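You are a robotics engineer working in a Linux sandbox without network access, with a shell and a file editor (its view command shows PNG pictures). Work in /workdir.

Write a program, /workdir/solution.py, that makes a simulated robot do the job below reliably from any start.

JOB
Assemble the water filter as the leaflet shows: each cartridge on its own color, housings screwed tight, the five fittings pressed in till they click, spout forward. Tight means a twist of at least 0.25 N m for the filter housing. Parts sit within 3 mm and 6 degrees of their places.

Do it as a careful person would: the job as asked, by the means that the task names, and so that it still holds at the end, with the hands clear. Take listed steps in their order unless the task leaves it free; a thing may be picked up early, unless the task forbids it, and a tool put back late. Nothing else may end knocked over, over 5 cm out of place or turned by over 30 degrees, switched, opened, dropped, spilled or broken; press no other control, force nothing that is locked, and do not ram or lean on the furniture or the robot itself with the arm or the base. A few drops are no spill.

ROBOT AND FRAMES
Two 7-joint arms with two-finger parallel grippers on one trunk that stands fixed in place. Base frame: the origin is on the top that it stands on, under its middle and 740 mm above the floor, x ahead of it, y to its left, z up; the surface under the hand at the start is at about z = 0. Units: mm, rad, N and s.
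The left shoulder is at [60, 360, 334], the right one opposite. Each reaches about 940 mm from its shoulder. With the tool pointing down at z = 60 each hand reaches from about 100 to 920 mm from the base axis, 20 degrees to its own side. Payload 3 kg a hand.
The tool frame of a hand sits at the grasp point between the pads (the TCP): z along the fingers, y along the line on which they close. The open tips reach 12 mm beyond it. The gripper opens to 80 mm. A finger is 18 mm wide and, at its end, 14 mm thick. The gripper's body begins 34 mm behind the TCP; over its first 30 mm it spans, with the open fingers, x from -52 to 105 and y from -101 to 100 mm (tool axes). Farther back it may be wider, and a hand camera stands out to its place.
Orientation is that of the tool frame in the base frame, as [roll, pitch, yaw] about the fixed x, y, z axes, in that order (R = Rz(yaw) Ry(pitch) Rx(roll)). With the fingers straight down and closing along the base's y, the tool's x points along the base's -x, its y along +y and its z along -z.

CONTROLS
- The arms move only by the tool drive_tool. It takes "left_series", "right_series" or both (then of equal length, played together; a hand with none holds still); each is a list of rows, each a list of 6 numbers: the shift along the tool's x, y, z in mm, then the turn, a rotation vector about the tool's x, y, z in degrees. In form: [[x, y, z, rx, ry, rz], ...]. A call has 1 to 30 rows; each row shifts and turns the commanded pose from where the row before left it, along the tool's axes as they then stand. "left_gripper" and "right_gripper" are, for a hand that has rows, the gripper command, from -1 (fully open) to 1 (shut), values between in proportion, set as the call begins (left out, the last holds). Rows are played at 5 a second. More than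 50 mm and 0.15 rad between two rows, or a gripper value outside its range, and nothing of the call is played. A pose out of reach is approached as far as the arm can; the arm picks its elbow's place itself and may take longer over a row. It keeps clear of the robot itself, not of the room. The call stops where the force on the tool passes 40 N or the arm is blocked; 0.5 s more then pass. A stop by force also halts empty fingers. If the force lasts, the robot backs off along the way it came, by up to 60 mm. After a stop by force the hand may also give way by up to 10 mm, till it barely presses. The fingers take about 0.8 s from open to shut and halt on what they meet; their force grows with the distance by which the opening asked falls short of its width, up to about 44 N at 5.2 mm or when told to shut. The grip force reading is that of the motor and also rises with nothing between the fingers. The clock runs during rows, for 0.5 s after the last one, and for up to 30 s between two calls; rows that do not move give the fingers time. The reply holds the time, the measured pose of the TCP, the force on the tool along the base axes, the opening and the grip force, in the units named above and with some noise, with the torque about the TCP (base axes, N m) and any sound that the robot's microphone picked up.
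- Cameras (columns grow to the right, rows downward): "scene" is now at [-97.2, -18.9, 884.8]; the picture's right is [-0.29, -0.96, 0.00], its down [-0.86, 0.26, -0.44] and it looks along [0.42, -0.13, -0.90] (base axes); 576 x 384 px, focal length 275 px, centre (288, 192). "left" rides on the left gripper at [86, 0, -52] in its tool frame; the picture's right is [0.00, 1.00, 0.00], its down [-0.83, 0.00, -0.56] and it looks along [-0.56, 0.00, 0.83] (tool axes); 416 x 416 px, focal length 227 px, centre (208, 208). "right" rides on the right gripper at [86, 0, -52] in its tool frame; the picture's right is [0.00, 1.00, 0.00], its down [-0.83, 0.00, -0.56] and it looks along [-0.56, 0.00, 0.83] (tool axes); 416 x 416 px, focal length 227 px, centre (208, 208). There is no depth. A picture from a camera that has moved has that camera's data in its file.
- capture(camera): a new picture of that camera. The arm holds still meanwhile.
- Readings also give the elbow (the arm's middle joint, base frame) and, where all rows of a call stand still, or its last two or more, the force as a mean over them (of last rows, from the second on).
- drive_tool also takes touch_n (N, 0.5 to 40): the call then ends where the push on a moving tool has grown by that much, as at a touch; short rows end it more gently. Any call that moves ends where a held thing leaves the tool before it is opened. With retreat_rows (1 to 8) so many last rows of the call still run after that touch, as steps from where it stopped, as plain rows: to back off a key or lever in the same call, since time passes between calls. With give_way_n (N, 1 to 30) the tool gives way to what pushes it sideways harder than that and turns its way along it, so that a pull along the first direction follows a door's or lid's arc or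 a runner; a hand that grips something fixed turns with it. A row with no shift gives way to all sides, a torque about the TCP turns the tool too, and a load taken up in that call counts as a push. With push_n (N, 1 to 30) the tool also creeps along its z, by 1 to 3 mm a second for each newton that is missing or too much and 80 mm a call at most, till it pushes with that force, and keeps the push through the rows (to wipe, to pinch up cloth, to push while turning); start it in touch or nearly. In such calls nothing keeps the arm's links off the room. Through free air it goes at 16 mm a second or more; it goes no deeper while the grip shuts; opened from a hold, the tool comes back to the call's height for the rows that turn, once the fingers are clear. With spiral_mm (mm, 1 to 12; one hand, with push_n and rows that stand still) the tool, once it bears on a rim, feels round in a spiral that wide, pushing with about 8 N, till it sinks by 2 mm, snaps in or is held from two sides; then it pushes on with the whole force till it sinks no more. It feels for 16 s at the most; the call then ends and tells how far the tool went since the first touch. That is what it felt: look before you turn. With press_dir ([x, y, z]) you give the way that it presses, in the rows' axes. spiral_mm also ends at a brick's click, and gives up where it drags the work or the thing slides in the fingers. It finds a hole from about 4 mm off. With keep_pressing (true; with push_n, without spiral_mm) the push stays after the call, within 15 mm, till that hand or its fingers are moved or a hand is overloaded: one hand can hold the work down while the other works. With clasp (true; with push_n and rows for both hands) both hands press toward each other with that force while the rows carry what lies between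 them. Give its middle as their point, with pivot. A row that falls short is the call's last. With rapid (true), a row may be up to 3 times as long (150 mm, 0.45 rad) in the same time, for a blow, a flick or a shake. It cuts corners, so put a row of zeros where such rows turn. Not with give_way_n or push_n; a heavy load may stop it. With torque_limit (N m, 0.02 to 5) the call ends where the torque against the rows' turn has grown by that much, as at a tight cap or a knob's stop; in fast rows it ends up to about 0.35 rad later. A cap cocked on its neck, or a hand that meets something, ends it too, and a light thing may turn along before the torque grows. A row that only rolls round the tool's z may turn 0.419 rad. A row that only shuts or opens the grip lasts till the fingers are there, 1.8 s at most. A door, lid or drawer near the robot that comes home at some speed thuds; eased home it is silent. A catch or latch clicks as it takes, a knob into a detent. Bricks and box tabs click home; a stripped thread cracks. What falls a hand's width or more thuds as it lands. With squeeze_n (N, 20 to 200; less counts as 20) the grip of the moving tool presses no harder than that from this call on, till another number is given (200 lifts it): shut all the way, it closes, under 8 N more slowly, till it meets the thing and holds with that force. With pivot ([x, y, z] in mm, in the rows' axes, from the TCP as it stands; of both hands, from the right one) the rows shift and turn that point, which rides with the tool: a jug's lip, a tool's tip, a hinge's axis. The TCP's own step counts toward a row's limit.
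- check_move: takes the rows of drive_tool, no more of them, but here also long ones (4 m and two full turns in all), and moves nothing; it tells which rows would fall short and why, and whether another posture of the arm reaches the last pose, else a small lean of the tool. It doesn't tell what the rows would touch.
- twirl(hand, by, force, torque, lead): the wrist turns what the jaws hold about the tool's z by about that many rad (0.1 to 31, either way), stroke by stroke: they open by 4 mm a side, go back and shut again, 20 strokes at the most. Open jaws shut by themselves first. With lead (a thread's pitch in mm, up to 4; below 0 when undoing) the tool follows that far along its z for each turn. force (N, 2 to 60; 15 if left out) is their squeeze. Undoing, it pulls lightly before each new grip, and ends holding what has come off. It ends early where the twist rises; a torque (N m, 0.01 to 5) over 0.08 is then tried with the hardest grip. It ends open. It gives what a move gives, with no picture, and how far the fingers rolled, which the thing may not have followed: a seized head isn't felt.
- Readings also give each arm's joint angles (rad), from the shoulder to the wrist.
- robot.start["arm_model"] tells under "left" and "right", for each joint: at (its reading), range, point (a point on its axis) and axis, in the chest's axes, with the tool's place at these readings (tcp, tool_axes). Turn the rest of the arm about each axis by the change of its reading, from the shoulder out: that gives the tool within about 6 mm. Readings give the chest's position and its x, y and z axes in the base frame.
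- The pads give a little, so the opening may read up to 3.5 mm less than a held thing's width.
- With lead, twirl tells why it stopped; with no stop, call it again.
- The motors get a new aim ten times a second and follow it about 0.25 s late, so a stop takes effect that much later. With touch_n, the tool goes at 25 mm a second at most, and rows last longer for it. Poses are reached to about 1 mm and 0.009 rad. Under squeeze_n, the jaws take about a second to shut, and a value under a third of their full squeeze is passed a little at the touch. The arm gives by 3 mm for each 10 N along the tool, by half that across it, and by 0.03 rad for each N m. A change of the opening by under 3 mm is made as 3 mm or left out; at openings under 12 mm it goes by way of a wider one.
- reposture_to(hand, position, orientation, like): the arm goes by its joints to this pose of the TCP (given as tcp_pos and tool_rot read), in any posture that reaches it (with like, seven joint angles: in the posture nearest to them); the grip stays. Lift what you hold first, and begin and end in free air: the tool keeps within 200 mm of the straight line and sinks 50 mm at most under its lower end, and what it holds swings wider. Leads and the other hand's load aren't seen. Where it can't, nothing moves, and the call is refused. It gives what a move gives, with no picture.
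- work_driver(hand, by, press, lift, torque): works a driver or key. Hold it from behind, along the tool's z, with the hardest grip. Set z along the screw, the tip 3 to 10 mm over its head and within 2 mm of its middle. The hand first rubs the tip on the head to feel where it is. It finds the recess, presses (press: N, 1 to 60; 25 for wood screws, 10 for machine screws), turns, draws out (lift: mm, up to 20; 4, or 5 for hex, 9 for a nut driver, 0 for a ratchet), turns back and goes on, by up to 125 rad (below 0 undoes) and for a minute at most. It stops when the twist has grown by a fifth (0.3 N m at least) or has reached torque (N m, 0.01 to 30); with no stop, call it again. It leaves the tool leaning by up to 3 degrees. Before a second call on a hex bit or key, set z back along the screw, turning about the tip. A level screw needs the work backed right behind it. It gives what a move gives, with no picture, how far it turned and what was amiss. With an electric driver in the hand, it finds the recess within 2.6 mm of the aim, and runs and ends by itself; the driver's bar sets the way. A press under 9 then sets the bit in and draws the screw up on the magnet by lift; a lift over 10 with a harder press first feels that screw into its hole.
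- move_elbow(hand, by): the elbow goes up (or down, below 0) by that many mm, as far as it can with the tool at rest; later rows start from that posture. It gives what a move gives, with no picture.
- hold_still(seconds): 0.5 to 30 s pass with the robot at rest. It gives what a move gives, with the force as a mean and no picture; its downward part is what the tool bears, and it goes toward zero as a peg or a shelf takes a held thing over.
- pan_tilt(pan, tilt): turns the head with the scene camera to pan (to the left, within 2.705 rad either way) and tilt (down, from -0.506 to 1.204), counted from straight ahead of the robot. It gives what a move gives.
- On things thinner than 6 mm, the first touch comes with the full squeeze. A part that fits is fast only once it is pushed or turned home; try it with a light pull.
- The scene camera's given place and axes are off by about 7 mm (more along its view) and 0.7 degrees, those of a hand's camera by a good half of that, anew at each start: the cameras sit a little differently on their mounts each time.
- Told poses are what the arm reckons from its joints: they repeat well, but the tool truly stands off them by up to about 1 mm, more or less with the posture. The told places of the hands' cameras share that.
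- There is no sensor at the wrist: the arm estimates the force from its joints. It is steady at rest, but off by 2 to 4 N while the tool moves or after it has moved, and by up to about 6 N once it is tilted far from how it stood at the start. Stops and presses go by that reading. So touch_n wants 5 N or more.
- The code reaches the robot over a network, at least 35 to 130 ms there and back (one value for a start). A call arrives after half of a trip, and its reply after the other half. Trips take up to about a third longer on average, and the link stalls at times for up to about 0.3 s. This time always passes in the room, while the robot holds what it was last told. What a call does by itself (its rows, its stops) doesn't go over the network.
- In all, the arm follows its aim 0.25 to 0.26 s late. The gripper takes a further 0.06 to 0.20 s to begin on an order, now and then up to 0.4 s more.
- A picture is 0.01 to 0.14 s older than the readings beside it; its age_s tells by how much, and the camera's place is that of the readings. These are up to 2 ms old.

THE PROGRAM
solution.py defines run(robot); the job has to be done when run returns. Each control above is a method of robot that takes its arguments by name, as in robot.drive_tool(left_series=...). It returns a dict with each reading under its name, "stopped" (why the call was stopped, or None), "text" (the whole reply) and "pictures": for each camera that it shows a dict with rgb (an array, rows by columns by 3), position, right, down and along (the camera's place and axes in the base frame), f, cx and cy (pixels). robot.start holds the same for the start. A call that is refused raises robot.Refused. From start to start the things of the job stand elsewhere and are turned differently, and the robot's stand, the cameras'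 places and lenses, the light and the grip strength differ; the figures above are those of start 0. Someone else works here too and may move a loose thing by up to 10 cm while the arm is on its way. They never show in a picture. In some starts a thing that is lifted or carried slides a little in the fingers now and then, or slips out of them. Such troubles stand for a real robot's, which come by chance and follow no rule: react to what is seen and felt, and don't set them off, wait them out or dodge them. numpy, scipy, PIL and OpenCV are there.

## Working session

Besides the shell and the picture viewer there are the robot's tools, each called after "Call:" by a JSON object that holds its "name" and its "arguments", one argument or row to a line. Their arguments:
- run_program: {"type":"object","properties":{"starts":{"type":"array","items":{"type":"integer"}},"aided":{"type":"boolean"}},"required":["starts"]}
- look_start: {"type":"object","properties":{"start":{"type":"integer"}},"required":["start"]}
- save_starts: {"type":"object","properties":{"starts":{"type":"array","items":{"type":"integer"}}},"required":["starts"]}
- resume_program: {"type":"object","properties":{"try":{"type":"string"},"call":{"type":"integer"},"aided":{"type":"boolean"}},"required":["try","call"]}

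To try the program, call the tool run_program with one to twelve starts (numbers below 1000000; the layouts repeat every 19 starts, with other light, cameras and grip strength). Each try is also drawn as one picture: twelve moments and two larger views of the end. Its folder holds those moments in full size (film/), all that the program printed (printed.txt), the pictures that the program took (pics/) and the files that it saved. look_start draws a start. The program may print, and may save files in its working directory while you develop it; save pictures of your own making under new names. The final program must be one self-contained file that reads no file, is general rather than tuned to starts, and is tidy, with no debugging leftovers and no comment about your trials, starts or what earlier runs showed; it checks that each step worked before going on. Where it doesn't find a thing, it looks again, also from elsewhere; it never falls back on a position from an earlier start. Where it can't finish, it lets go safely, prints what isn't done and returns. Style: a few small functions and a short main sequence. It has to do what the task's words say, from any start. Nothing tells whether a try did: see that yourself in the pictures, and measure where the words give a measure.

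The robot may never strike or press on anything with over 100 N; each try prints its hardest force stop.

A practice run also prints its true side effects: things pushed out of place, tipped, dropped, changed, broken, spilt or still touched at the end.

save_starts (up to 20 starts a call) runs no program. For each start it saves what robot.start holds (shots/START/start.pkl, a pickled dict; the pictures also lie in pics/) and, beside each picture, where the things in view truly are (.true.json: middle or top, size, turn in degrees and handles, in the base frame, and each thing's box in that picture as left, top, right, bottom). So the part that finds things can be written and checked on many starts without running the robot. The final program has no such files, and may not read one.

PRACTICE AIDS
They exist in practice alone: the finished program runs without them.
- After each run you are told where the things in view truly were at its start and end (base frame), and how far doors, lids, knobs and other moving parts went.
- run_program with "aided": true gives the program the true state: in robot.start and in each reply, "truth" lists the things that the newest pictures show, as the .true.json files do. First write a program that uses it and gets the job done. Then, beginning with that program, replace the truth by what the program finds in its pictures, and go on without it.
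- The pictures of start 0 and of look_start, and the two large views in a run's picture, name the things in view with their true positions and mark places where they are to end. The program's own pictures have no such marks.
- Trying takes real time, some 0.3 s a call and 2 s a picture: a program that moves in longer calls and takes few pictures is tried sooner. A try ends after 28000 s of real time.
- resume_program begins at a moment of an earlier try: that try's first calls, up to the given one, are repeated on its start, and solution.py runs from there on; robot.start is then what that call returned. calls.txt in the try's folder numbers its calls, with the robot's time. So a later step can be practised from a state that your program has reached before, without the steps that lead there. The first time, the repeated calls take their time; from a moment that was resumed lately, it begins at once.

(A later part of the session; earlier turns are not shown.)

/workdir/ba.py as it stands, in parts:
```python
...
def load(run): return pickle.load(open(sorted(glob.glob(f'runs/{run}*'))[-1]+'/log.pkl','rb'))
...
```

Call:
{"name": "run_program", "arguments": {
  "starts": [90,91,92,93,94,97,98,140,143,146,152,158],
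  "aided": true
}}

```text
start 90: the program ran to its end; ended at 1795 s after 927 calls; force stops 0; side effects: none; picture: runs/040_start90/film.png
truly, at the start (base frame, mm): seal ring middle [256.0, 457.0, 21.0], turned -95.0 degrees; sediment cartridge middle [488.0, 277.0, 49.0], turned 7.0 degrees; seal ring middle [248.0, 367.0, 21.0], turned -95.0 degrees; carbon cartridge middle [495.0, 127.0, 39.0], turned -38.0 degrees; seal ring middle [240.0, 277.0, 21.0], turned -95.0 degrees; mineral cartridge middle [340.0, 489.0, 49.0], turned 110.0 degrees; filter housing middle [433.0, 0.0, 29.0], turned 173.0 degrees; filter housing middle [435.0, -192.0, 39.0], turned -4.0 degrees; filter housing middle [404.0, -310.0, 39.0], turned 15.0 degrees; inlet elbow middle [186.0, -160.0, 19.0], turned 118.0 degrees; pressure gauge middle [166.0, -241.0, 18.0], turned 117.0 degrees; flush stopper middle [252.0, -430.0, 9.0], turned -10.0 degrees; tap knob middle [581.0, -324.0, 16.0], turned -161.0 degrees; filter spout middle [294.0, -330.0, 74.0], turned -88.0 degrees; water filter leaflet middle [645.0, 50.0, 133.0], turned -90.0 degrees; gray rib board middle [352.0, 357.0, 9.0], turned -95.0 degrees
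truly, at the end (base frame, mm): seal ring middle [333.0, -36.0, 41.0], turned -59.0 degrees; sediment cartridge middle [334.0, 137.0, 78.0], turned 142.0 degrees; seal ring middle [334.0, 50.0, 42.0], turned 85.0 degrees; carbon cartridge middle [334.0, 51.0, 78.0], turned 62.0 degrees; seal ring middle [334.0, 136.0, 41.0], turned 99.0 degrees; mineral cartridge middle [334.0, -35.0, 78.0], turned -147.0 degrees; filter housing middle [334.0, 137.0, 96.0], turned 3.0 degrees; filter housing middle [334.0, -35.0, 96.0], turned 0.0 degrees; filter housing middle [334.0, 51.0, 97.0], turned 175.0 degrees; inlet elbow middle [260.0, 167.0, 62.0], turned -87.0 degrees; pressure gauge middle [260.0, 103.0, 59.0], turned -110.0 degrees; flush stopper middle [260.0, 47.0, 57.0], turned 41.0 degrees; tap knob middle [260.0, -5.0, 57.0], turned 159.0 degrees; filter spout middle [237.0, -57.0, 102.0], turned -90.0 degrees
END t1795 real 2906 cpu 250 setbacks 1 The water filter is assembled.

start 91: the program ran to its end; ended at 2106 s after 1101 calls; force stops 1, the hardest at 40 N; side effects: none; picture: runs/040_start91/film.png
truly, at the start (base frame, mm): seal ring middle [217.0, 305.0, 21.0], turned -92.0 degrees; sediment cartridge middle [309.0, 349.0, 49.0], turned -36.0 degrees; seal ring middle [214.0, 215.0, 21.0], turned -92.0 degrees; carbon cartridge middle [503.0, -185.0, 39.0], turned -62.0 degrees; seal ring middle [212.0, 125.0, 21.0], turned -92.0 degrees; mineral cartridge middle [446.0, 155.0, 49.0], turned -82.0 degrees; filter housing middle [492.0, -251.0, 35.0], turned 146.0 degrees; filter housing middle [397.0, -414.0, 39.0], turned 136.0 degrees; filter housing middle [473.0, -512.0, 39.0], turned 142.0 degrees; inlet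 elbow middle [287.0, -566.0, 12.0], turned -130.0 degrees; pressure gauge middle [293.0, -371.0, 28.0], turned -120.0 degrees; tap knob middle [309.0, -276.0, 26.0], turned 134.0 degrees; filter spout middle [294.0, -490.0, 74.0], turned -90.0 degrees; water filter leaflet middle [645.0, -100.0, 133.0], turned -90.0 degrees; filter base middle [305.0, -100.0, 32.0], turned -90.0 degrees; gray peg board middle [355.0, -405.0, 13.0], turned -90.0 degrees
truly, at the end (base frame, mm): seal ring middle [335.0, -185.0, 41.0], turned 85.0 degrees; sediment cartridge middle [333.0, -13.0, 78.0], turned -54.0 degrees; seal ring middle [335.0, -14.0, 41.0], turned 172.0 degrees; carbon cartridge middle [334.0, -99.0, 78.0], turned 9.0 degrees; seal ring middle [334.0, -100.0, 42.0], turned 44.0 degrees; mineral cartridge middle [334.0, -185.0, 78.0], turned -91.0 degrees; filter housing middle [334.0, -185.0, 96.0], turned -89.0 degrees; filter housing middle [334.0, -13.0, 96.0], turned 82.0 degrees; filter housing middle [334.0, -99.0, 97.0], turned -126.0 degrees; inlet elbow middle [260.0, 17.0, 62.0], turned -89.0 degrees; pressure gauge middle [260.0, -47.0, 59.0], turned 44.0 degrees; flush stopper middle [260.0, -103.0, 57.0], turned -153.0 degrees; tap knob middle [260.0, -155.0, 57.0], turned -9.0 degrees; filter spout middle [237.0, -207.0, 102.0], turned -90.0 degrees
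END t2106 real 3311 cpu 279 setbacks 0 The water filter is assembled.

start 92: the program ran to its end; ended at 2310 s after 1253 calls; force stops 0; side effects: none; picture: runs/040_start92/film.png
truly, at the start (base frame, mm): seal ring middle [237.0, 229.0, 21.0], turned -88.0 degrees; sediment cartridge middle [302.0, 327.0, 18.0], turned 7.0 degrees; seal ring middle [240.0, 139.0, 21.0], turned -88.0 degrees; carbon cartridge middle [421.0, -142.0, 39.0], turned 130.0 degrees; seal ring middle [243.0, 49.0, 21.0], turned -88.0 degrees; mineral cartridge middle [423.0, 273.0, 49.0], turned 99.0 degrees; filter housing middle [451.0, -325.0, 38.0], turned -112.0 degrees; filter housing middle [453.0, -402.0, 38.0], turned 131.0 degrees; filter housing middle [523.0, -536.0, 37.0], turned -108.0 degrees; inlet elbow middle [207.0, -543.0, 19.0], turned 178.0 degrees; pressure gauge middle [276.0, -448.0, 28.0], turned -94.0 degrees; tap knob middle [361.0, -446.0, 26.0], turned 27.0 degrees; filter spout middle [294.0, -540.0, 74.0], turned -90.0 degrees; water filter leaflet middle [639.0, -94.0, 133.0], turned -90.0 degrees; gray peg board middle [355.0, -455.0, 13.0], turned -90.0 degrees; filter base middle [305.0, -150.0, 32.0], turned -90.0 degrees
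truly, at the end (base frame, mm): seal ring middle [333.0, -63.0, 41.0], turned 44.0 degrees; sediment cartridge middle [333.0, -62.0, 78.0], turned -41.0 degrees; seal ring middle [333.0, -149.0, 41.0], turned -54.0 degrees; carbon cartridge middle [333.0, -148.0, 78.0], turned 52.0 degrees; seal ring middle [333.0, -235.0, 41.0], turned -159.0 degrees; mineral cartridge middle [333.0, -234.0, 78.0], turned 75.0 degrees; filter housing middle [333.0, -148.0, 96.0], turned -140.0 degrees; filter housing middle [332.0, -62.0, 96.0], turned -162.0 degrees; filter housing middle [333.0, -234.0, 96.0], turned -130.0 degrees; inlet elbow middle [258.0, -32.0, 62.0], turned -91.0 degrees; pressure gauge middle [258.0, -96.0, 59.0], turned 5.0 degrees; flush stopper middle [259.0, -152.0, 57.0], turned -157.0 degrees; tap knob middle [259.0, -204.0, 57.0], turned 17.0 degrees; filter spout middle [235.0, -257.0, 102.0], turned -89.0 degrees
END t2310 real 3485 cpu 282 setbacks 0 The water filter is assembled.

start 93: the program ran to its end; ended at 3143 s after 1724 calls; force stops 0; side effects: none; picture: runs/040_start93/film.png
truly, at the start (base frame, mm): seal ring middle [256.0, 236.0, 21.0], turned -91.0 degrees; sediment cartridge middle [457.0, 148.0, 49.0], turned -2.0 degrees; seal ring middle [254.0, 146.0, 21.0], turned -91.0 degrees; carbon cartridge middle [394.0, 49.0, 49.0], turned -111.0 degrees; seal ring middle [252.0, 56.0, 21.0], turned -91.0 degrees; mineral cartridge middle [321.0, 275.0, 49.0], turned 90.0 degrees; filter housing middle [473.0, -136.0, 29.0], turned 68.0 degrees; filter housing middle [418.0, -461.0, 39.0], turned 154.0 degrees; filter housing middle [434.0, -599.0, 37.0], turned -122.0 degrees; flush stopper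 middle [295.0, -402.0, 19.0], turned -30.0 degrees; tap knob middle [372.0, -660.0, 16.0], turned 110.0 degrees; filter spout middle [294.0, -540.0, 74.0], turned -90.0 degrees; water filter leaflet middle [645.0, -150.0, 133.0], turned -90.0 degrees; gray peg board middle [355.0, -455.0, 13.0], turned -90.0 degrees; filter base middle [305.0, -150.0, 32.0], turned -90.0 degrees
truly, at the end (base frame, mm): seal ring middle [333.0, -62.0, 41.0], turned 44.0 degrees; sediment cartridge middle [332.0, -61.0, 78.0], turned 15.0 degrees; seal ring middle [335.0, -147.0, 41.0], turned 163.0 degrees; carbon cartridge middle [334.0, -148.0, 78.0], turned -93.0 degrees; seal ring middle [335.0, -234.0, 41.0], turned 85.0 degrees; mineral cartridge middle [335.0, -233.0, 78.0], turned -100.0 degrees; filter housing middle [335.0, -233.0, 96.0], turned 97.0 degrees; filter housing middle [334.0, -147.0, 96.0], turned -139.0 degrees; filter housing middle [333.0, -61.0, 96.0], turned -29.0 degrees; inlet elbow middle [259.0, -32.0, 62.0], turned -90.0 degrees; pressure gauge middle [259.0, -96.0, 59.0], turned -86.0 degrees; flush stopper middle [260.0, -152.0, 57.0], turned 36.0 degrees; tap knob middle [261.0, -204.0, 57.0], turned -171.0 degrees; filter spout middle [238.0, -256.0, 102.0], turned -89.0 degrees
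END t3143 real 4918 cpu 632 setbacks 5 The water filter is assembled.

start 94: the program ran to its end; ended at 2083 s after 1074 calls; force stops 0; side effects: none; picture: runs/040_start94/film.png
truly, at the start (base frame, mm): seal ring middle [251.0, 502.0, 21.0], turned -95.0 degrees; sediment cartridge middle [399.0, 402.0, 49.0], turned 22.0 degrees; seal ring middle [243.0, 412.0, 21.0], turned -95.0 degrees; carbon cartridge middle [418.0, 178.0, 39.0], turned -35.0 degrees; seal ring middle [235.0, 322.0, 21.0], turned -95.0 degrees; mineral cartridge middle [425.0, 488.0, 49.0], turned -101.0 degrees; filter housing middle [445.0, -44.0, 29.0], turned -122.0 degrees; filter housing middle [372.0, -181.0, 39.0], turned 1.0 degrees; filter housing middle [467.0, -242.0, 39.0], turned 36.0 degrees; inlet elbow middle [270.0, -133.0, 19.0], turned -129.0 degrees; pressure gauge middle [147.0, -166.0, 18.0], turned 35.0 degrees; flush stopper middle [288.0, -438.0, 9.0], turned 106.0 degrees; tap knob middle [343.0, -254.0, 26.0], turned -43.0 degrees; filter spout middle [294.0, -340.0, 74.0], turned -90.0 degrees; water filter leaflet middle [645.0, 50.0, 133.0], turned -90.0 degrees; gray rib board middle [347.0, 402.0, 9.0], turned -95.0 degrees
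truly, at the end (base frame, mm): seal ring middle [334.0, -35.0, 41.0], turned 29.0 degrees; sediment cartridge middle [335.0, 137.0, 78.0], turned -13.0 degrees; seal ring middle [336.0, 136.0, 41.0], turned 68.0 degrees; carbon cartridge middle [335.0, 52.0, 78.0], turned -53.0 degrees; seal ring middle [334.0, 51.0, 41.0], turned 78.0 degrees; mineral cartridge middle [334.0, -34.0, 78.0], turned 150.0 degrees; filter housing middle [335.0, 51.0, 96.0], turned 39.0 degrees; filter housing middle [335.0, 137.0, 96.0], turned 32.0 degrees; filter housing middle [334.0, -35.0, 96.0], turned -25.0 degrees; inlet elbow middle [261.0, 168.0, 62.0], turned -89.0 degrees; pressure gauge middle [261.0, 104.0, 59.0], turned -159.0 degrees; flush stopper middle [261.0, 48.0, 57.0], turned 11.0 degrees; tap knob middle [260.0, -4.0, 57.0], turned 141.0 degrees; filter spout middle [236.0, -55.0, 102.0], turned -93.0 degrees
END t2083 real 3099 cpu 235 setbacks 0 The water filter is assembled.

start 97: the program ran to its end; ended at 2236 s after 1179 calls; force stops 0; side effects: none; picture: runs/040_start97/film.png
truly, at the start (base frame, mm): sediment cartridge middle [350.0, 454.0, 49.0], turned -162.0 degrees; carbon cartridge middle [435.0, 241.0, 39.0], turned 82.0 degrees; seal ring middle [235.0, 396.0, 21.0], turned -82.0 degrees; mineral cartridge middle [306.0, 541.0, 49.0], turned 50.0 degrees; filter housing middle [494.0, -60.0, 38.0], turned -19.0 degrees; filter housing middle [408.0, -95.0, 39.0], turned -178.0 degrees; filter housing middle [462.0, -220.0, 39.0], turned -135.0 degrees; inlet elbow middle [149.0, -72.0, 9.0], turned 148.0 degrees; pressure gauge middle [155.0, -180.0, 18.0], turned -1.0 degrees; flush stopper middle [206.0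, -81.0, 20.0], turned 127.0 degrees; tap knob middle [319.0, -293.0, 26.0], turned 42.0 degrees; filter spout middle [299.0, -250.0, 74.0], turned -90.0 degrees; water filter leaflet middle [645.0, 150.0, 133.0], turned -90.0 degrees; gray rib board middle [327.0, 499.0, 9.0], turned -82.0 degrees; filter base middle [305.0, 150.0, 32.0], turned -90.0 degrees; red t-shirt middle [852.0, -188.0, 22.0], its own corners (two of the hem, then the upper outer ends) [[801.0, -195.0, 5.0], [820.0, -186.0, 2.0], [890.0, -245.0, 1.0], [768.0, -110.0, 1.0]], the middle of its top edge [900.0, -144.0, 2.0], 23% lying open
truly, at the end (base frame, mm): seal ring middle [335.0, 147.0, 41.0], turned -103.0 degrees; sediment cartridge middle [335.0, 234.0, 78.0], turned -17.0 degrees; seal ring middle [334.0, 63.0, 41.0], turned 135.0 degrees; carbon cartridge middle [334.0, 148.0, 78.0], turned -140.0 degrees; seal ring middle [336.0, 235.0, 41.0], turned -66.0 degrees; mineral cartridge middle [334.0, 62.0, 78.0], turned 163.0 degrees; filter housing middle [335.0, 234.0, 96.0], turned -31.0 degrees; filter housing middle [334.0, 148.0, 96.0], turned 61.0 degrees; filter housing middle [333.0, 62.0, 96.0], turned -41.0 degrees; inlet elbow middle [262.0, 265.0, 62.0], turned -92.0 degrees; pressure gauge middle [261.0, 201.0, 59.0], turned 135.0 degrees; flush stopper middle [260.0, 145.0, 57.0], turned -95.0 degrees; tap knob middle [260.0, 93.0, 57.0], turned 8.0 degrees; filter spout middle [236.0, 42.0, 102.0], turned -92.0 degrees
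END t2236 real 3368 cpu 284 setbacks 3 The water filter is assembled.

start 98: the program ran to its end; ended at 1843 s after 990 calls; force stops 0; side effects: none; picture: runs/040_start98/film.png
truly, at the start (base frame, mm): sediment cartridge middle [451.0, 472.0, 49.0], turned -171.0 degrees; carbon cartridge middle [488.0, 269.0, 39.0], turned 43.0 degrees; mineral cartridge middle [369.0, 479.0, 49.0], turned 178.0 degrees; filter housing middle [489.0, -49.0, 38.0], turned -80.0 degrees; filter housing middle [534.0, -159.0, 35.0], turned 38.0 degrees; filter housing middle [417.0, -149.0, 39.0], turned 9.0 degrees; inlet elbow middle [181.0, -72.0, 14.0], turned 171.0 degrees; pressure gauge middle [172.0, -17.0, 18.0], turned -58.0 degrees; flush stopper middle [132.0, -227.0, 10.0], turned 120.0 degrees; tap knob middle [467.0, -130.0, 25.0], turned -91.0 degrees; filter spout middle [294.0, -240.0, 74.0], turned -90.0 degrees; gray rib board middle [338.0, 486.0, 9.0], turned -94.0 degrees; water filter leaflet middle [645.0, 150.0, 133.0], turned -90.0 degrees; gray peg board middle [355.0, -155.0, 13.0], turned -90.0 degrees
truly, at the end (base frame, mm): seal ring middle [333.0, 66.0, 41.0], turned 22.0 degrees; sediment cartridge middle [329.0, 238.0, 78.0], turned 109.0 degrees; seal ring middle [332.0, 151.0, 41.0], turned -170.0 degrees; carbon cartridge middle [331.0, 152.0, 78.0], turned 65.0 degrees; seal ring middle [329.0, 238.0, 41.0], turned -97.0 degrees; mineral cartridge middle [334.0, 66.0, 78.0], turned -26.0 degrees; filter housing middle [329.0, 237.0, 96.0], turned -154.0 degrees; filter housing middle [334.0, 65.0, 96.0], turned -108.0 degrees; filter housing middle [331.0, 151.0, 96.0], turned -178.0 degrees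; inlet elbow middle [254.0, 265.0, 62.0], turned -88.0 degrees; pressure gauge middle [256.0, 201.0, 59.0], turned 155.0 degrees; flush stopper middle [257.0, 145.0, 57.0], turned 177.0 degrees; tap knob middle [259.0, 93.0, 57.0], turned -56.0 degrees; filter spout middle [237.0, 41.0, 102.0], turned -88.0 degrees
END t1843 real 3008 cpu 263 setbacks 3 The water filter is assembled.

start 140: the program ran to its end; ended at 1806 s after 954 calls; force stops 0; side effects: none; picture: runs/040_start140/film.png
truly, at the start (base frame, mm): seal ring middle [242.0, 558.0, 21.0], turned -91.0 degrees; sediment cartridge middle [419.0, 483.0, 49.0], turned 28.0 degrees; carbon cartridge middle [471.0, 232.0, 39.0], turned -67.0 degrees; seal ring middle [238.0, 378.0, 21.0], turned -91.0 degrees; mineral cartridge middle [332.0, 473.0, 49.0], turned 78.0 degrees; filter housing middle [422.0, 50.0, 29.0], turned 116.0 degrees; filter housing middle [491.0, -216.0, 39.0], turned -36.0 degrees; filter housing middle [371.0, -186.0, 39.0], turned -6.0 degrees; inlet elbow middle [155.0, -216.0, 9.0], turned -56.0 degrees; pressure gauge middle [282.0, -292.0, 28.0], turned -171.0 degrees; flush stopper middle [165.0, -147.0, 16.0], turned 146.0 degrees; tap knob middle [381.0, -95.0, 26.0], turned -152.0 degrees; filter spout middle [294.0, -240.0, 74.0], turned -90.0 degrees; water filter leaflet middle [641.0, 175.0, 133.0], turned -91.0 degrees; gray peg board middle [355.0, -155.0, 13.0], turned -90.0 degrees; gray rib board middle [345.0, 466.0, 9.0], turned -91.0 degrees
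truly, at the end (base frame, mm): seal ring middle [331.0, 60.0, 41.0], turned 60.0 degrees; sediment cartridge middle [334.0, 232.0, 78.0], turned -106.0 degrees; seal ring middle [332.0, 146.0, 41.0], turned -163.0 degrees; carbon cartridge middle [332.0, 146.0, 78.0], turned 35.0 degrees; seal ring middle [334.0, 232.0, 41.0], turned -173.0 degrees; mineral cartridge middle [330.0, 60.0, 78.0], turned -26.0 degrees; filter housing middle [334.0, 232.0, 96.0], turned 86.0 degrees; filter housing middle [330.0, 60.0, 96.0], turned -96.0 degrees; filter housing middle [332.0, 146.0, 96.0], turned -12.0 degrees; inlet elbow middle [261.0, 263.0, 62.0], turned -92.0 degrees; pressure gauge middle [259.0, 199.0, 59.0], turned 80.0 degrees; flush stopper middle [258.0, 143.0, 57.0], turned -50.0 degrees; tap knob middle [257.0, 91.0, 57.0], turned 46.0 degrees; filter spout middle [232.0, 40.0, 102.0], turned -91.0 degrees
END t1806 real 2874 cpu 234 setbacks 0 The water filter is assembled.

start 143: the program ran to its end; ended at 2061 s after 1086 calls; force stops 0; side effects: none; picture: runs/040_start143/film.png
truly, at the start (base frame, mm): sediment cartridge middle [464.0, 478.0, 49.0], turned 161.0 degrees; carbon cartridge middle [476.0, 233.0, 39.0], turned -179.0 degrees; seal ring middle [227.0, 385.0, 21.0], turned -81.0 degrees; mineral cartridge middle [352.0, 525.0, 49.0], turned 168.0 degrees; filter housing middle [506.0, 48.0, 29.0], turned -87.0 degrees; filter housing middle [430.0, -183.0, 39.0], turned -33.0 degrees; filter housing middle [479.0, -279.0, 38.0], turned 38.0 degrees; inlet elbow middle [161.0, -163.0, 9.0], turned -63.0 degrees; pressure gauge middle [260.0, -304.0, 18.0], turned 66.0 degrees; flush stopper middle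 [157.0, -234.0, 9.0], turned 176.0 degrees; tap knob middle [325.0, -279.0, 26.0], turned 86.0 degrees; filter spout middle [294.0, -240.0, 74.0], turned -90.0 degrees; water filter leaflet middle [645.0, 150.0, 133.0], turned -90.0 degrees; gray peg board middle [355.0, -155.0, 13.0], turned -90.0 degrees; gray rib board middle [317.0, 490.0, 9.0], turned -81.0 degrees; red t-shirt middle [852.0, -188.0, 22.0], its own corners (two of the hem, then the upper outer ends) [[801.0, -195.0, 5.0], [820.0, -186.0, 2.0], [890.0, -245.0, 1.0], [768.0, -110.0, 1.0]], the middle of its top edge [900.0, -144.0, 2.0], 23% lying open
truly, at the end (base frame, mm): seal ring middle [335.0, 149.0, 41.0], turned -121.0 degrees; sediment cartridge middle [334.0, 236.0, 78.0], turned 60.0 degrees; seal ring middle [336.0, 64.0, 42.0], turned 71.0 degrees; carbon cartridge middle [335.0, 150.0, 78.0], turned 168.0 degrees; seal ring middle [335.0, 235.0, 41.0], turned -172.0 degrees; mineral cartridge middle [335.0, 64.0, 78.0], turned 82.0 degrees; filter housing middle [335.0, 64.0, 97.0], turned 111.0 degrees; filter housing middle [335.0, 150.0, 96.0], turned -38.0 degrees; filter housing middle [335.0, 236.0, 96.0], turned 159.0 degrees; inlet elbow middle [260.0, 266.0, 62.0], turned -88.0 degrees; pressure gauge middle [261.0, 202.0, 59.0], turned -8.0 degrees; flush stopper middle [261.0, 146.0, 57.0], turned -114.0 degrees; tap knob middle [261.0, 94.0, 57.0], turned 60.0 degrees; filter spout middle [238.0, 43.0, 102.0], turned -93.0 degrees
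END t2061 real 3077 cpu 301 setbacks 4 The water filter is assembled.

start 146: the program ran to its end; ended at 1894 s after 989 calls; force stops 0; side effects: none; picture: runs/040_start146/film.png
truly, at the start (base frame, mm): seal ring middle [252.0, 433.0, 21.0], turned -87.0 degrees; sediment cartridge middle [439.0, 464.0, 49.0], turned 144.0 degrees; seal ring middle [256.0, 343.0, 21.0], turned -87.0 degrees; carbon cartridge middle [333.0, 259.0, 49.0], turned 142.0 degrees; seal ring middle [260.0, 253.0, 21.0], turned -87.0 degrees; mineral cartridge middle [464.0, 369.0, 49.0], turned -173.0 degrees; filter housing middle [453.0, 0.0, 29.0], turned -44.0 degrees; filter housing middle [479.0, -214.0, 39.0], turned 155.0 degrees; filter housing middle [493.0, -346.0, 39.0], turned 124.0 degrees; inlet elbow middle [205.0, -302.0, 19.0], turned -91.0 degrees; pressure gauge middle [232.0, -402.0, 18.0], turned -153.0 degrees; flush stopper middle [150.0, -247.0, 9.0], turned 157.0 degrees; tap knob middle [366.0, -248.0, 26.0], turned -150.0 degrees; filter spout middle [294.0, -340.0, 74.0], turned -90.0 degrees; water filter leaflet middle [645.0, 50.0, 133.0], turned -90.0 degrees; gray rib board middle [361.0, 348.0, 9.0], turned -87.0 degrees
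truly, at the end (base frame, mm): seal ring middle [334.0, -35.0, 41.0], turned 175.0 degrees; sediment cartridge middle [332.0, 136.0, 78.0], turned 85.0 degrees; seal ring middle [333.0, 51.0, 41.0], turned -120.0 degrees; carbon cartridge middle [333.0, 51.0, 78.0], turned 155.0 degrees; seal ring middle [334.0, 136.0, 41.0], turned -166.0 degrees; mineral cartridge middle [334.0, -36.0, 78.0], turned -179.0 degrees; filter housing middle [333.0, 51.0, 96.0], turned 20.0 degrees; filter housing middle [333.0, 137.0, 96.0], turned -172.0 degrees; filter housing middle [333.0, -35.0, 96.0], turned 89.0 degrees; inlet elbow middle [258.0, 166.0, 62.0], turned -88.0 degrees; pressure gauge middle [259.0, 102.0, 59.0], turned 19.0 degrees; flush stopper middle [259.0, 46.0, 57.0], turned -163.0 degrees; tap knob middle [259.0, -6.0, 57.0], turned 45.0 degrees; filter spout middle [236.0, -58.0, 102.0], turned -89.0 degrees
END t1894 real 3072 cpu 273 setbacks 1 The water filter is assembled.

start 152: the program ran to its end; ended at 2850 s after 1629 calls; force stops 0; side effects: none; picture: runs/040_start152/film.png
truly, at the start (base frame, mm): seal ring middle [198.0, 260.0, 21.0], turned -98.0 degrees; sediment cartridge middle [260.0, 186.0, 49.0], turned 95.0 degrees; seal ring middle [186.0, 171.0, 21.0], turned -98.0 degrees; carbon cartridge middle [367.0, -55.0, 39.0], turned -110.0 degrees; seal ring middle [174.0, 82.0, 21.0], turned -98.0 degrees; mineral cartridge middle [316.0, 132.0, 49.0], turned 79.0 degrees; filter housing middle [434.0, -270.0, 29.0], turned 34.0 degrees; filter housing middle [395.0, -455.0, 63.0], turned -90.0 degrees; filter housing middle [429.0, -558.0, 39.0], turned -146.0 degrees; inlet elbow middle [227.0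, -452.0, 19.0], turned -91.0 degrees; tap knob middle [311.0, -420.0, 25.0], turned -89.0 degrees; filter spout middle [244.0, -540.0, 74.0], turned -90.0 degrees; water filter leaflet middle [595.0, -150.0, 133.0], turned -90.0 degrees; gray peg board middle [305.0, -455.0, 13.0], turned -90.0 degrees; filter base middle [255.0, -150.0, 32.0], turned -90.0 degrees; gray rib board middle [290.0, 157.0, 9.0], turned -98.0 degrees
truly, at the end (base frame, mm): carbon cartridge middle [282.0, -148.0, 78.0], turned -149.0 degrees; mineral cartridge middle [283.0, -233.0, 78.0], turned -67.0 degrees; filter housing middle [281.0, -148.0, 96.0], turned -34.0 degrees; filter housing middle [283.0, -234.0, 97.0], turned 92.0 degrees; filter housing middle [280.0, -62.0, 96.0], turned 12.0 degrees; inlet elbow middle [205.0, -33.0, 62.0], turned -90.0 degrees; pressure gauge middle [206.0, -97.0, 59.0], turned 42.0 degrees; flush stopper middle [208.0, -153.0, 57.0], turned -90.0 degrees; tap knob middle [209.0, -205.0, 57.0], turned -88.0 degrees; filter spout middle [177.0, -356.0, 74.0], turned -150.0 degrees
END t2850 real 3974 cpu 414 setbacks 4 Not done: filter spout

start 158: the program ran to its end; ended at 2030 s after 1059 calls; force stops 0; side effects: none; picture: runs/040_start158/film.png
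truly, at the start (base frame, mm): sediment cartridge middle [464.0, 396.0, 49.0], turned 41.0 degrees; carbon cartridge middle [492.0, 307.0, 49.0], turned -170.0 degrees; seal ring middle [239.0, 356.0, 21.0], turned -91.0 degrees; mineral cartridge middle [327.0, 635.0, 18.0], turned 180.0 degrees; filter housing middle [441.0, 23.0, 29.0], turned -160.0 degrees; filter housing middle [516.0, -180.0, 39.0], turned -178.0 degrees; filter housing middle [503.0, -55.0, 38.0], turned 69.0 degrees; inlet elbow middle [203.0, -218.0, 19.0], turned 152.0 degrees; pressure gauge middle [221.0, -320.0, 19.0], turned 178.0 degrees; flush stopper middle [152.0, -192.0, 10.0], turned 55.0 degrees; tap knob middle [361.0, -170.0, 25.0], turned -90.0 degrees; filter spout middle [294.0, -240.0, 74.0], turned -90.0 degrees; water filter leaflet middle [645.0, 150.0, 133.0], turned -90.0 degrees; gray rib board middle [345.0, 445.0, 9.0], turned -91.0 degrees; red t-shirt middle [852.0, -188.0, 22.0], its own corners (two of the hem, then the upper outer ends) [[801.0, -194.0, 5.0], [820.0, -186.0, 2.0], [890.0, -245.0, 1.0], [768.0, -109.0, 1.0]], the middle of its top edge [900.0, -143.0, 2.0], 23% lying open; gray peg board middle [355.0, -155.0, 13.0], turned -90.0 degrees
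truly, at the end (base frame, mm): seal ring middle [334.0, 151.0, 41.0], turned -78.0 degrees; sediment cartridge middle [334.0, 238.0, 78.0], turned -105.0 degrees; seal ring middle [333.0, 67.0, 41.0], turned 158.0 degrees; carbon cartridge middle [333.0, 152.0, 78.0], turned 105.0 degrees; seal ring middle [333.0, 238.0, 41.0], turned -86.0 degrees; mineral cartridge middle [334.0, 66.0, 78.0], turned -65.0 degrees; filter housing middle [334.0, 238.0, 96.0], turned 173.0 degrees; filter housing middle [333.0, 66.0, 96.0], turned -82.0 degrees; filter housing middle [334.0, 152.0, 96.0], turned 6.0 degrees; inlet elbow middle [260.0, 268.0, 62.0], turned -89.0 degrees; pressure gauge middle [260.0, 204.0, 59.0], turned -77.0 degrees; flush stopper middle [260.0, 148.0, 57.0], turned -94.0 degrees; tap knob middle [259.0, 96.0, 57.0], turned -59.0 degrees; filter spout middle [236.0, 43.0, 102.0], turned -87.0 degrees
END t2030 real 3255 cpu 302 setbacks 0 The water filter is assembled.
```

```bash
cd /workdir; grep -n "SETBACK\|slow plan" runs/040_*/out.txt | cut -c6-150; echo; grep -n -B3 -A3 "passed\|40 N\|overload" runs/040_start91/out.txt | cut -c1-220; echo; grep -n "spout" runs/040_start152/out.txt | cut -c1-200
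```

```text
040_start143/out.txt:43:  #183 SETBACK it slipped out of the fingers
040_start143/out.txt:64:  #225 SETBACK the fingers did not close on it
040_start143/out.txt:95:  #311 SETBACK it slipped out of the fingers
040_start143/out.txt:190:  #683 SETBACK it slipped out of the fingers
040_start146/out.txt:163:  #737 SETBACK it slipped out of the fingers
040_start152/out.txt:174:  #781 SETBACK the arm does not take the planned posture
040_start152/out.txt:228:  #1087 SETBACK the arm does not take the planned posture
040_start152/out.txt:239:  #1142 SETBACK it slipped out of the fingers
040_start152/out.txt:323:  #1620 SETBACK a step of the leaflet could not be finished
040_start90/out.txt:73:  #257 SETBACK the filter housing is not where it was
040_start93/out.txt:47:  #165 SETBACK it slipped out of the fingers
040_start93/out.txt:106:  #388 SETBACK the filter housing is not where it was
040_start93/out.txt:121:  #450 SETBACK it was not found
040_start93/out.txt:175:  slow plan 28
040_start93/out.txt:186:  slow plan 36
040_start93/out.txt:192:  slow plan 18
040_start93/out.txt:198:  slow plan 43
040_start93/out.txt:204:  slow plan 16
040_start93/out.txt:231:  #1051 SETBACK it slipped out of the fingers
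040_start93/out.txt:310:  #1508 SETBACK the arm was stopped on its way
040_start97/out.txt:130:  #545 SETBACK it slipped out of the fingers
040_start97/out.txt:161:  #669 SETBACK it slipped out of the fingers
040_start97/out.txt:212:  #960 SETBACK it did not go in
040_start98/out.txt:122:  #514 SETBACK the fingers did not close on it
040_start98/out.txt:136:  #576 SETBACK it slipped out of the fingers
040_start98/out.txt:172:  #744 SETBACK the hand did not get down to it

99-  #399 t730 drive r [333.9 -99.  153.1] F [-1. -0.  0.] op 35.1 stopped in row 9: touch
100-  #399 lowered 1.5 [ 0.4 -0.9]
101-  #400 t736 drive10 r [333.9 -99.1 153.1] F [-1.  2.  0.] op 35.1 the right went: [0.0, -0.2, 0.0] stopped in row 8: sank/held
102:  #401 t782 twirl r [335.3 -99.3 147.4] F [-1. -1.  0.] op 35.0 stopped: the force on the tool passed its limit at 40 N (the readings are from after the stop) fingers rolled: 10.472 strokes: 4
103-  #402 t798 twirl r [334.9 -99.3 146.3] F [-1.  1. -0.] op 53.4 fingers rolled: 1.937 strokes: 3 stopped: the twist at the wrist rose to the torque asked for
104- #410 refit filter base 0.29>0.49 by [-1.2  2.1  0. ] 1.0deg; at [302. -97.  32.] lean 0 hd 1 err [-2.7  2.4 -0.5] tilt 0 yaw 1
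105- #410 see filter housing 0.78 at [332. -98.  95.] lean 0 err [-2.7  0.4 -2.4] tilt 0 

18: #48 survey filter spout 0.46 [ 244. -540.   75.] lean 2 
159: #697 see filter spout 0.60 at [ 244. -541.   74.] lean 2 hd -0 err [ 0.1 -0.5  0.2] tilt 2 yaw 0 
160:#697 t1344 MOVE filter spout: right tilt 75 w9/10 cost 1.3,0.0,2.7 rise 68,68 -> peg board [ 189. -380.   14.] lean 0
161: #701 refit filter spout 0.20>0.59 by [0.1 2.1 0. ] 0.0deg; at [ 244. -538.   74.] lean 2 hd -0 err [0.2 1.6 0.2] tilt 2 yaw 0
169: #766 see filter spout 0.68 at [ 177. -358.   74.] lean 2 hd -61 err [ 0.4 -0.7 -0.5] tilt 2 yaw -60 
170:#766 t1453 MOVE filter spout: right tilt 75 w9/10 cost 1.3,3.6,1.2 rise 68,68 -> peg board [ 270. -539.   14.] lean 0
182: #799 survey filter spout 0.50 [ 177. -358.   75.] lean 1 
223: #1072 see filter spout 0.69 at [ 177. -358.   74.] lean 2 hd -61 err [ 0.1 -0.6 -0.2] tilt 3 yaw -60 
224:#1072 t1961 MOVE filter spout: right tilt 75 w9/10 cost 1.3,6.5,1.2 rise 68,68 -> peg board [ 269. -540.   14.] lean 0
233: #1104 survey filter spout 0.50 [ 176. -358.   73.] lean 2 
235: #1134 see filter spout 0.68 at [ 177. -357.   74.] lean 2 hd -61 err [ 0.2 -0.2 -0.2] tilt 3 yaw -60 
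245: #1169 survey filter spout 0.53 [ 177. -358.   74.] lean 2 
273: #1326 see filter spout 0.67 at [ 178. -357.   74.] lean 2 hd -62 err [ 0.7 -1.1 -0.1] tilt 3 yaw -60 
274:filter spout: no way of gripping it was found
277: #1343 survey filter spout 0.50 [ 177. -356.   74.] lean 2 
278: #1360 see filter spout 0.67 at [ 177. -357.   73.] lean 2 hd -59 err [-0.5 -0.8 -1.1] tilt 3 yaw -60 
279:filter spout: no way of gripping it was found
282: #1377 survey filter spout 0.52 [ 176. -357.   73.] lean 2 
283: #1390 see filter spout 0.71 at [ 177. -356.   75.] lean 3 hd -59 err [-0.2 -0.1  0.6] tilt 3 yaw -60 
284:filter spout: no way of gripping it was found
287: #1406 survey filter spout 0.52 [ 176. -357.   74.] lean 2 
288: #1419 see filter spout 0.69 at [ 177. -356.   75.] lean 3 hd -59 err [-0.2  0.   0.8] tilt 3 yaw -60 
289:filter spout: no way of gripping it was found
292: #1435 survey filter spout 0.52 [ 176. -357.   74.] lean 2 
293: #1449 see filter spout 0.66 at [ 176. -358.   73.] lean 1 hd -58 err [-0.5 -1.7 -0.6] tilt 3 yaw -60 
294:filter spout: no way of gripping it was found
297: #1465 survey filter spout 0.51 [ 176. -357.   74.] lean 2 
298: #1481 see filter spout 0.70 at [ 176. -357.   73.] lean 3 hd -59 err [-0.6 -0.7 -0.6] tilt 3 yaw -60 
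299:filter spout: no way of gripping it was found
302: #1497 survey filter spout 0.49 [ 177. -357.   75.] lean 2 
303: #1512 see filter spout 0.68 at [ 177. -357.   73.] lean 3 hd -60 err [-0.3 -0.5 -1. ] tilt 3 yaw -60 
304:filter spout: no way of gripping it was found
307: #1528 survey filter spout 0.53 [ 176. -357.   73.] lean 2 
308: #1541 see filter spout 0.69 at [ 176. -356.   75.] lean 2 hd -59 err [-0.7  0.2  0.6] tilt 3 yaw -60 
309:filter spout: no way of gripping it was found
312: #1557 survey filter spout 0.53 [ 176. -357.   72.] lean 2 
313: #1572 see filter spout 0.67 at [ 177. -357.   73.] lean 2 hd -60 err [-0.2 -1.4 -1. ] tilt 3 yaw -60 
314:filter spout: no way of gripping it was found
317: #1588 survey filter spout 0.52 [ 176. -357.   73.] lean 2 
318: #1604 see filter spout 0.66 at [ 177. -357.   73.] lean 2 hd -60 err [-0.2 -0.8 -0.5] tilt 3 yaw -60 
319:filter spout: no way of gripping it was found
322: #1620 survey filter spout 0.50 [ 176. -357.   74.] lean 2 
325:Not done: filter spout
```

```bash
cd /workdir && sed -n '155,182p;222,246p' runs/040_start152/out.txt | cut -c1-220; cat pl.py; python3 - <<'EOF'
import pickle,numpy as np
np.set_printoptions(precision=2,suppress=True,linewidth=200)
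L=pickle.load(open('/workdir/runs/040_start152/moves.pkl','rb'))
for e in L:
    if 765<=e['n']<=782 or 1072<=e['n']<=1088 or 1134<=e['n']<=1143: print(e['n'],e['side'][0],e['q'],'->',e['goal'],'got',None if e['got'] is None else e['got']-e['goal'])
EOF
```

```text
  #662 t1290 twirl l [ 283.6 -233.8  146.6] F [-3. -0.  1.] op 54.5 fingers rolled: 12.584 strokes: 6 stopped: the twist at the wrist rose to the torque asked for
 #668 refit filter base 0.62>0.61 by [ 0.4  0.3 -0. ] 0.1deg; at [ 253. -148.   31.] lean 0 hd 1 err [ 0.8  0.1 -0.5] tilt 0 yaw 1
 #668 see filter housing 0.77 at [ 285. -233.   95.] lean 0 err [ 1.6  0.8 -2. ] tilt 0 
 #684 see inlet elbow 0.33 at [ 227. -452.   19.] lean 90 hd 89 err [ -8.  -43.4  -0. ] tilt 90 yaw -5 
 #697 see filter spout 0.60 at [ 244. -541.   74.] lean 2 hd -0 err [ 0.1 -0.5  0.2] tilt 2 yaw 0 
#697 t1344 MOVE filter spout: right tilt 75 w9/10 cost 1.3,0.0,2.7 rise 68,68 -> peg board [ 189. -380.   14.] lean 0
 #701 refit filter spout 0.20>0.59 by [0.1 2.1 0. ] 0.0deg; at [ 244. -538.   74.] lean 2 hd -0 err [0.2 1.6 0.2] tilt 2 yaw 0
  #706 t1360 drive r [ 266.9 -539.1  102.8] F [-1.  0. -4.] op 8.4 stopped in row 8: touch
 #721 refit peg board 0.33>0.33 by [0.2 0.1 0. ] 0.3deg; at [ 305. -455.   13.] lean 0 hd -0 err [-0.2 -0.2 -0.2] tilt 0 yaw 0
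  #724 t1382 drive r [ 190.4 -379.    93.7] F [ 1. -0. -2.] op 8.4 stopped in row 14: touch
  #724 lowered 2.9 [0.4 0.3]
 #736 see inlet elbow 0.27 at [ 229. -427.   19.] lean 90 hd 0 err [ -6.  -18.5  -0. ] tilt 90 yaw -5 
 #740 see inlet elbow 0.68 at [ 235. -408.   19.] lean 90 hd 85 err [-0.3  0.7 -0. ] tilt 90 yaw -5 (170, 170)
 #754 see inlet elbow 0.63 at [ 234. -409.   19.] lean 90 hd 85 err [-1.1  0.1 -0. ] tilt 90 yaw -5 
 #766 see filter spout 0.68 at [ 177. -358.   74.] lean 2 hd -61 err [ 0.4 -0.7 -0.5] tilt 2 yaw -60 
#766 t1453 MOVE filter spout: right tilt 75 w9/10 cost 1.3,3.6,1.2 rise 68,68 -> peg board [ 270. -539.   14.] lean 0
  #773 reposture_to REFUSED it found no way there; nothing moved
  #776 reposture_to REFUSED it found no way there; nothing moved
  #779 reposture_to REFUSED it found no way there; nothing moved
  #781 SETBACK the arm does not take the planned posture
inlet elbow: the arm does not take the planned posture
 #799 survey filter base 0.42 [ 251. -149.   32.] lean 0 
 #799 survey peg board 0.39 [ 304. -456.   13.] lean 0 
 #799 survey pressure gauge 0.70 [ 148. -613.   14.] lean 55 
 #799 survey inlet elbow 0.70 [ 234. -410.   19.] lean 90 
 #799 survey tap knob 0.61 [ 311. -421.   25.] lean 90 
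 #799 survey flush stopper 0.82 [ 135. -499.   17.] lean 110 
 #799 survey filter spout 0.50 [ 177. -358.   75.] lean 1 
 #1060 see inlet elbow 0.52 at [ 235. -408.   19.] lean 90 hd 83 err [-0.2 -0.4 -0. ] tilt 90 yaw -5 
 #1072 see filter spout 0.69 at [ 177. -358.   74.] lean 2 hd -61 err [ 0.1 -0.6 -0.2] tilt 3 yaw -60 
#1072 t1961 MOVE filter spout: right tilt 75 w9/10 cost 1.3,6.5,1.2 rise 68,68 -> peg board [ 269. -540.   14.] lean 0
  #1079 reposture_to REFUSED it found no way there; nothing moved
  #1082 reposture_to REFUSED it found no way there; nothing moved
  #1085 reposture_to REFUSED it found no way there; nothing moved
  #1087 SETBACK the arm does not take the planned posture
inlet elbow: the arm does not take the planned posture
 #1104 survey filter base 0.35 [ 251. -149.   32.] lean 0 
 #1104 survey peg board 0.40 [ 304. -456.   13.] lean 0 
 #1104 survey inlet elbow 0.67 [ 234. -409.   19.] lean 90 
 #1104 survey filter spout 0.50 [ 176. -358.   73.] lean 2 
 #1122 see inlet elbow 0.56 at [ 235. -408.   20.] lean 92 hd 84 err [ 0.2 -0.5  0.6] tilt 90 yaw -5 
 #1134 see filter spout 0.68 at [ 177. -357.   74.] lean 2 hd -61 err [ 0.2 -0.2 -0.2] tilt 3 yaw -60 
#1134 t2073 MOVE inlet elbow: left tilt 118 w41/6 cost 12.6,2.7,0.0 rise 104,44 -> None [419. 181.  19.] lean 90
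 #1137 refit inlet elbow 0.70>0.81 by [ 0.3 -0.8  0. ] 0.0deg; at [ 235. -409.   19.] lean 90 hd 84 err [ 0.5 -1.3 -0. ] tilt 90 yaw -5
  #1142 t2092 drive l [ 225.1 -410.8   68.9] F [-1. -1. -0.] op 0.0 stopped in row 3: the held thing left the tool
  #1142 SETBACK it slipped out of the fingers
inlet elbow: it slipped out of the fingers
 #1161 survey filter base 0.35 [ 251. -149.   32.] lean 0 
 #1161 survey peg board 0.41 [ 305. -456.   13.] lean 0 
 #1161 survey inlet elbow 0.69 [ 241. -412.   19.] lean 90 
 #1169 see inlet elbow 0.52 at [ 240. -410.   19.] lean 90 hd 38 err [-0.6  1.  -0. ] tilt 90 yaw -50 
 #1169 survey filter spout 0.53 [ 177. -358.   74.] lean 2 
 #1182 see inlet elbow 0.52 at [ 241. -412.   19.] lean 90 hd 40 err [-0.3 -0.5 -0. ] tilt 90 yaw -50 
"planner from a dump"
from tp import *
def restore(path,n=0):
    d=pickle.load(open(path,'rb')); cell=Cell(fake.Fake(lib,n)); steps=leaflet_steps(); parts=sum(steps,[]); cell.unseen=[]
    F={t.name:t for t in [cell.base,cell.peg_board,Thing('rib board',RIB_BOARD),Thing('leaflet',LEAFLET)]}; cell.all+=[F[t[0]] for t in d['things'] if t[0] in F]+parts; me=None
    for t,(n,P,(done,fast),it) in zip(cell.all,[t for t in d['things'] if t[0]!='unseen things']):
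        assert t.name==n,(t.name,n); t.pose=P; t.fast=bool(fast); t.done=bool(done)
        if it: me=t
    for a,q in zip(cell.arms,d['qs']): cell.robot.q[a.side]=q
    cell.reply=cell.robot.rep()
    return cell,parts,me
def show(m):
    a,b,stop=m; G=a.grip.frame
    print(a.arm.side,'tilt %.0f w%.0f/%.0f cost %.1f,%.1f,%.1f'%(np.arccos(-G[2,2])/DEG*np.sign(G[2,0]+1e-6),a.grip.width,a.grip.play,a.grip.cost,a.cost,b.cost),stop.fixture and stop.fixture.name,stop.pose[:3,3].round(),'lean %.0f hd %.0f'%(lean(stop.pose)/DEG,heading(stop.pose)/DEG))
765 l [1.09 0.52 0.04 1.62 1.27 0.81 0.61] -> [ 1.25  0.78 -0.06  1.32  0.71  1.21  1.46] got [-0.01  0.    0.02 -0.   -0.02 -0.    0.01]
768 l [ 1.24  0.78 -0.04  1.32  0.7   1.2   1.47] -> [ 0.97  0.39 -0.46  1.41  0.47  1.34  0.85] got [-0.04 -0.01  0.05  0.01 -0.02 -0.01  0.01]
769 l [ 0.93  0.38 -0.41  1.42  0.45  1.33  0.85] -> [ 0.71 -0.01 -0.88  1.51  0.23  1.47  0.22] got [-0.11  0.01  0.1  -0.01  0.    0.01 -0.  ]
770 l [ 0.6   0.   -0.78  1.5   0.24  1.48  0.22] -> [ 0.45 -0.4  -1.3   1.6   0.    1.6  -0.4 ] got [-0.01  0.01 -0.    0.    0.01  0.   -0.01]
771 r [ 0.43 -0.39 -1.29  1.61  0.01  1.59 -0.41] -> [ 0.64  0.18 -1.33  1.98  0.28  1.83 -0.54] got [-0.04 -0.03  0.05  0.   -0.02 -0.01  0.02]
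772 r [ 0.6   0.15 -1.28  1.99  0.27  1.82 -0.53] -> [ 0.84  0.75 -1.36  2.36  0.55  2.06 -0.68] got [-0.02 -0.07  0.02  0.01 -0.02 -0.04  0.04]
773 r [ 0.82  0.68 -1.34  2.37  0.53  2.03 -0.63] -> [ 1.05  1.32 -1.4   2.73  0.82  2.3  -0.81] got None
776 r [ 0.98  0.76 -1.46  2.8   0.71  1.93 -0.44] -> [ 1.05  1.32 -1.4   2.73  0.82  2.3  -0.81] got None
779 r [ 0.97  0.63 -1.49  2.81  0.67  1.84 -0.35] -> [ 1.01  0.98 -1.44  2.77  0.74  2.07 -0.58] got None
1074 l [ 1.24  0.78 -0.05  1.33  0.7   1.2   1.47] -> [ 0.98  0.39 -0.46  1.42  0.47  1.33  0.84] got [-0.03 -0.01  0.04  0.01 -0.01 -0.01  0.01]
1075 l [ 0.95  0.38 -0.43  1.43  0.46  1.32  0.85] -> [ 0.71 -0.01 -0.88  1.51  0.23  1.47  0.22] got [-0.11 -0.    0.11  0.01  0.   -0.    0.  ]
1076 l [ 0.61 -0.01 -0.78  1.51  0.24  1.46  0.22] -> [ 0.45 -0.4  -1.3   1.6   0.    1.6  -0.4 ] got [-0.01  0.01  0.    0.01  0.02 -0.   -0.01]
1077 r [ 0.44 -0.38 -1.3   1.6   0.02  1.6  -0.41] -> [ 0.64  0.18 -1.33  1.98  0.28  1.83 -0.54] got [-0.04 -0.03  0.05  0.   -0.02 -0.01  0.02]
1078 r [ 0.59  0.15 -1.28  1.98  0.26  1.82 -0.52] -> [ 0.84  0.74 -1.36  2.35  0.55  2.05 -0.68] got [-0.02 -0.06  0.02  0.01 -0.02 -0.03  0.05]
1079 r [ 0.82  0.67 -1.34  2.36  0.53  2.02 -0.63] -> [ 1.04  1.3  -1.39  2.73  0.81  2.28 -0.81] got None
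1082 r [ 0.97  0.77 -1.45  2.79  0.71  1.94 -0.46] -> [ 1.04  1.3  -1.39  2.73  0.81  2.28 -0.81] got None
1085 r [ 0.95  0.62 -1.47  2.81  0.65  1.84 -0.36] -> [ 1.    0.96 -1.43  2.77  0.73  2.06 -0.58] got None
1136 l [ 1.24  0.78 -0.05  1.33  0.7   1.19  1.46] -> [1.13 1.09 0.23 0.92 0.34 1.21 1.37] got [ 0.    0.   -0.   -0.01 -0.    0.01  0.  ]
```

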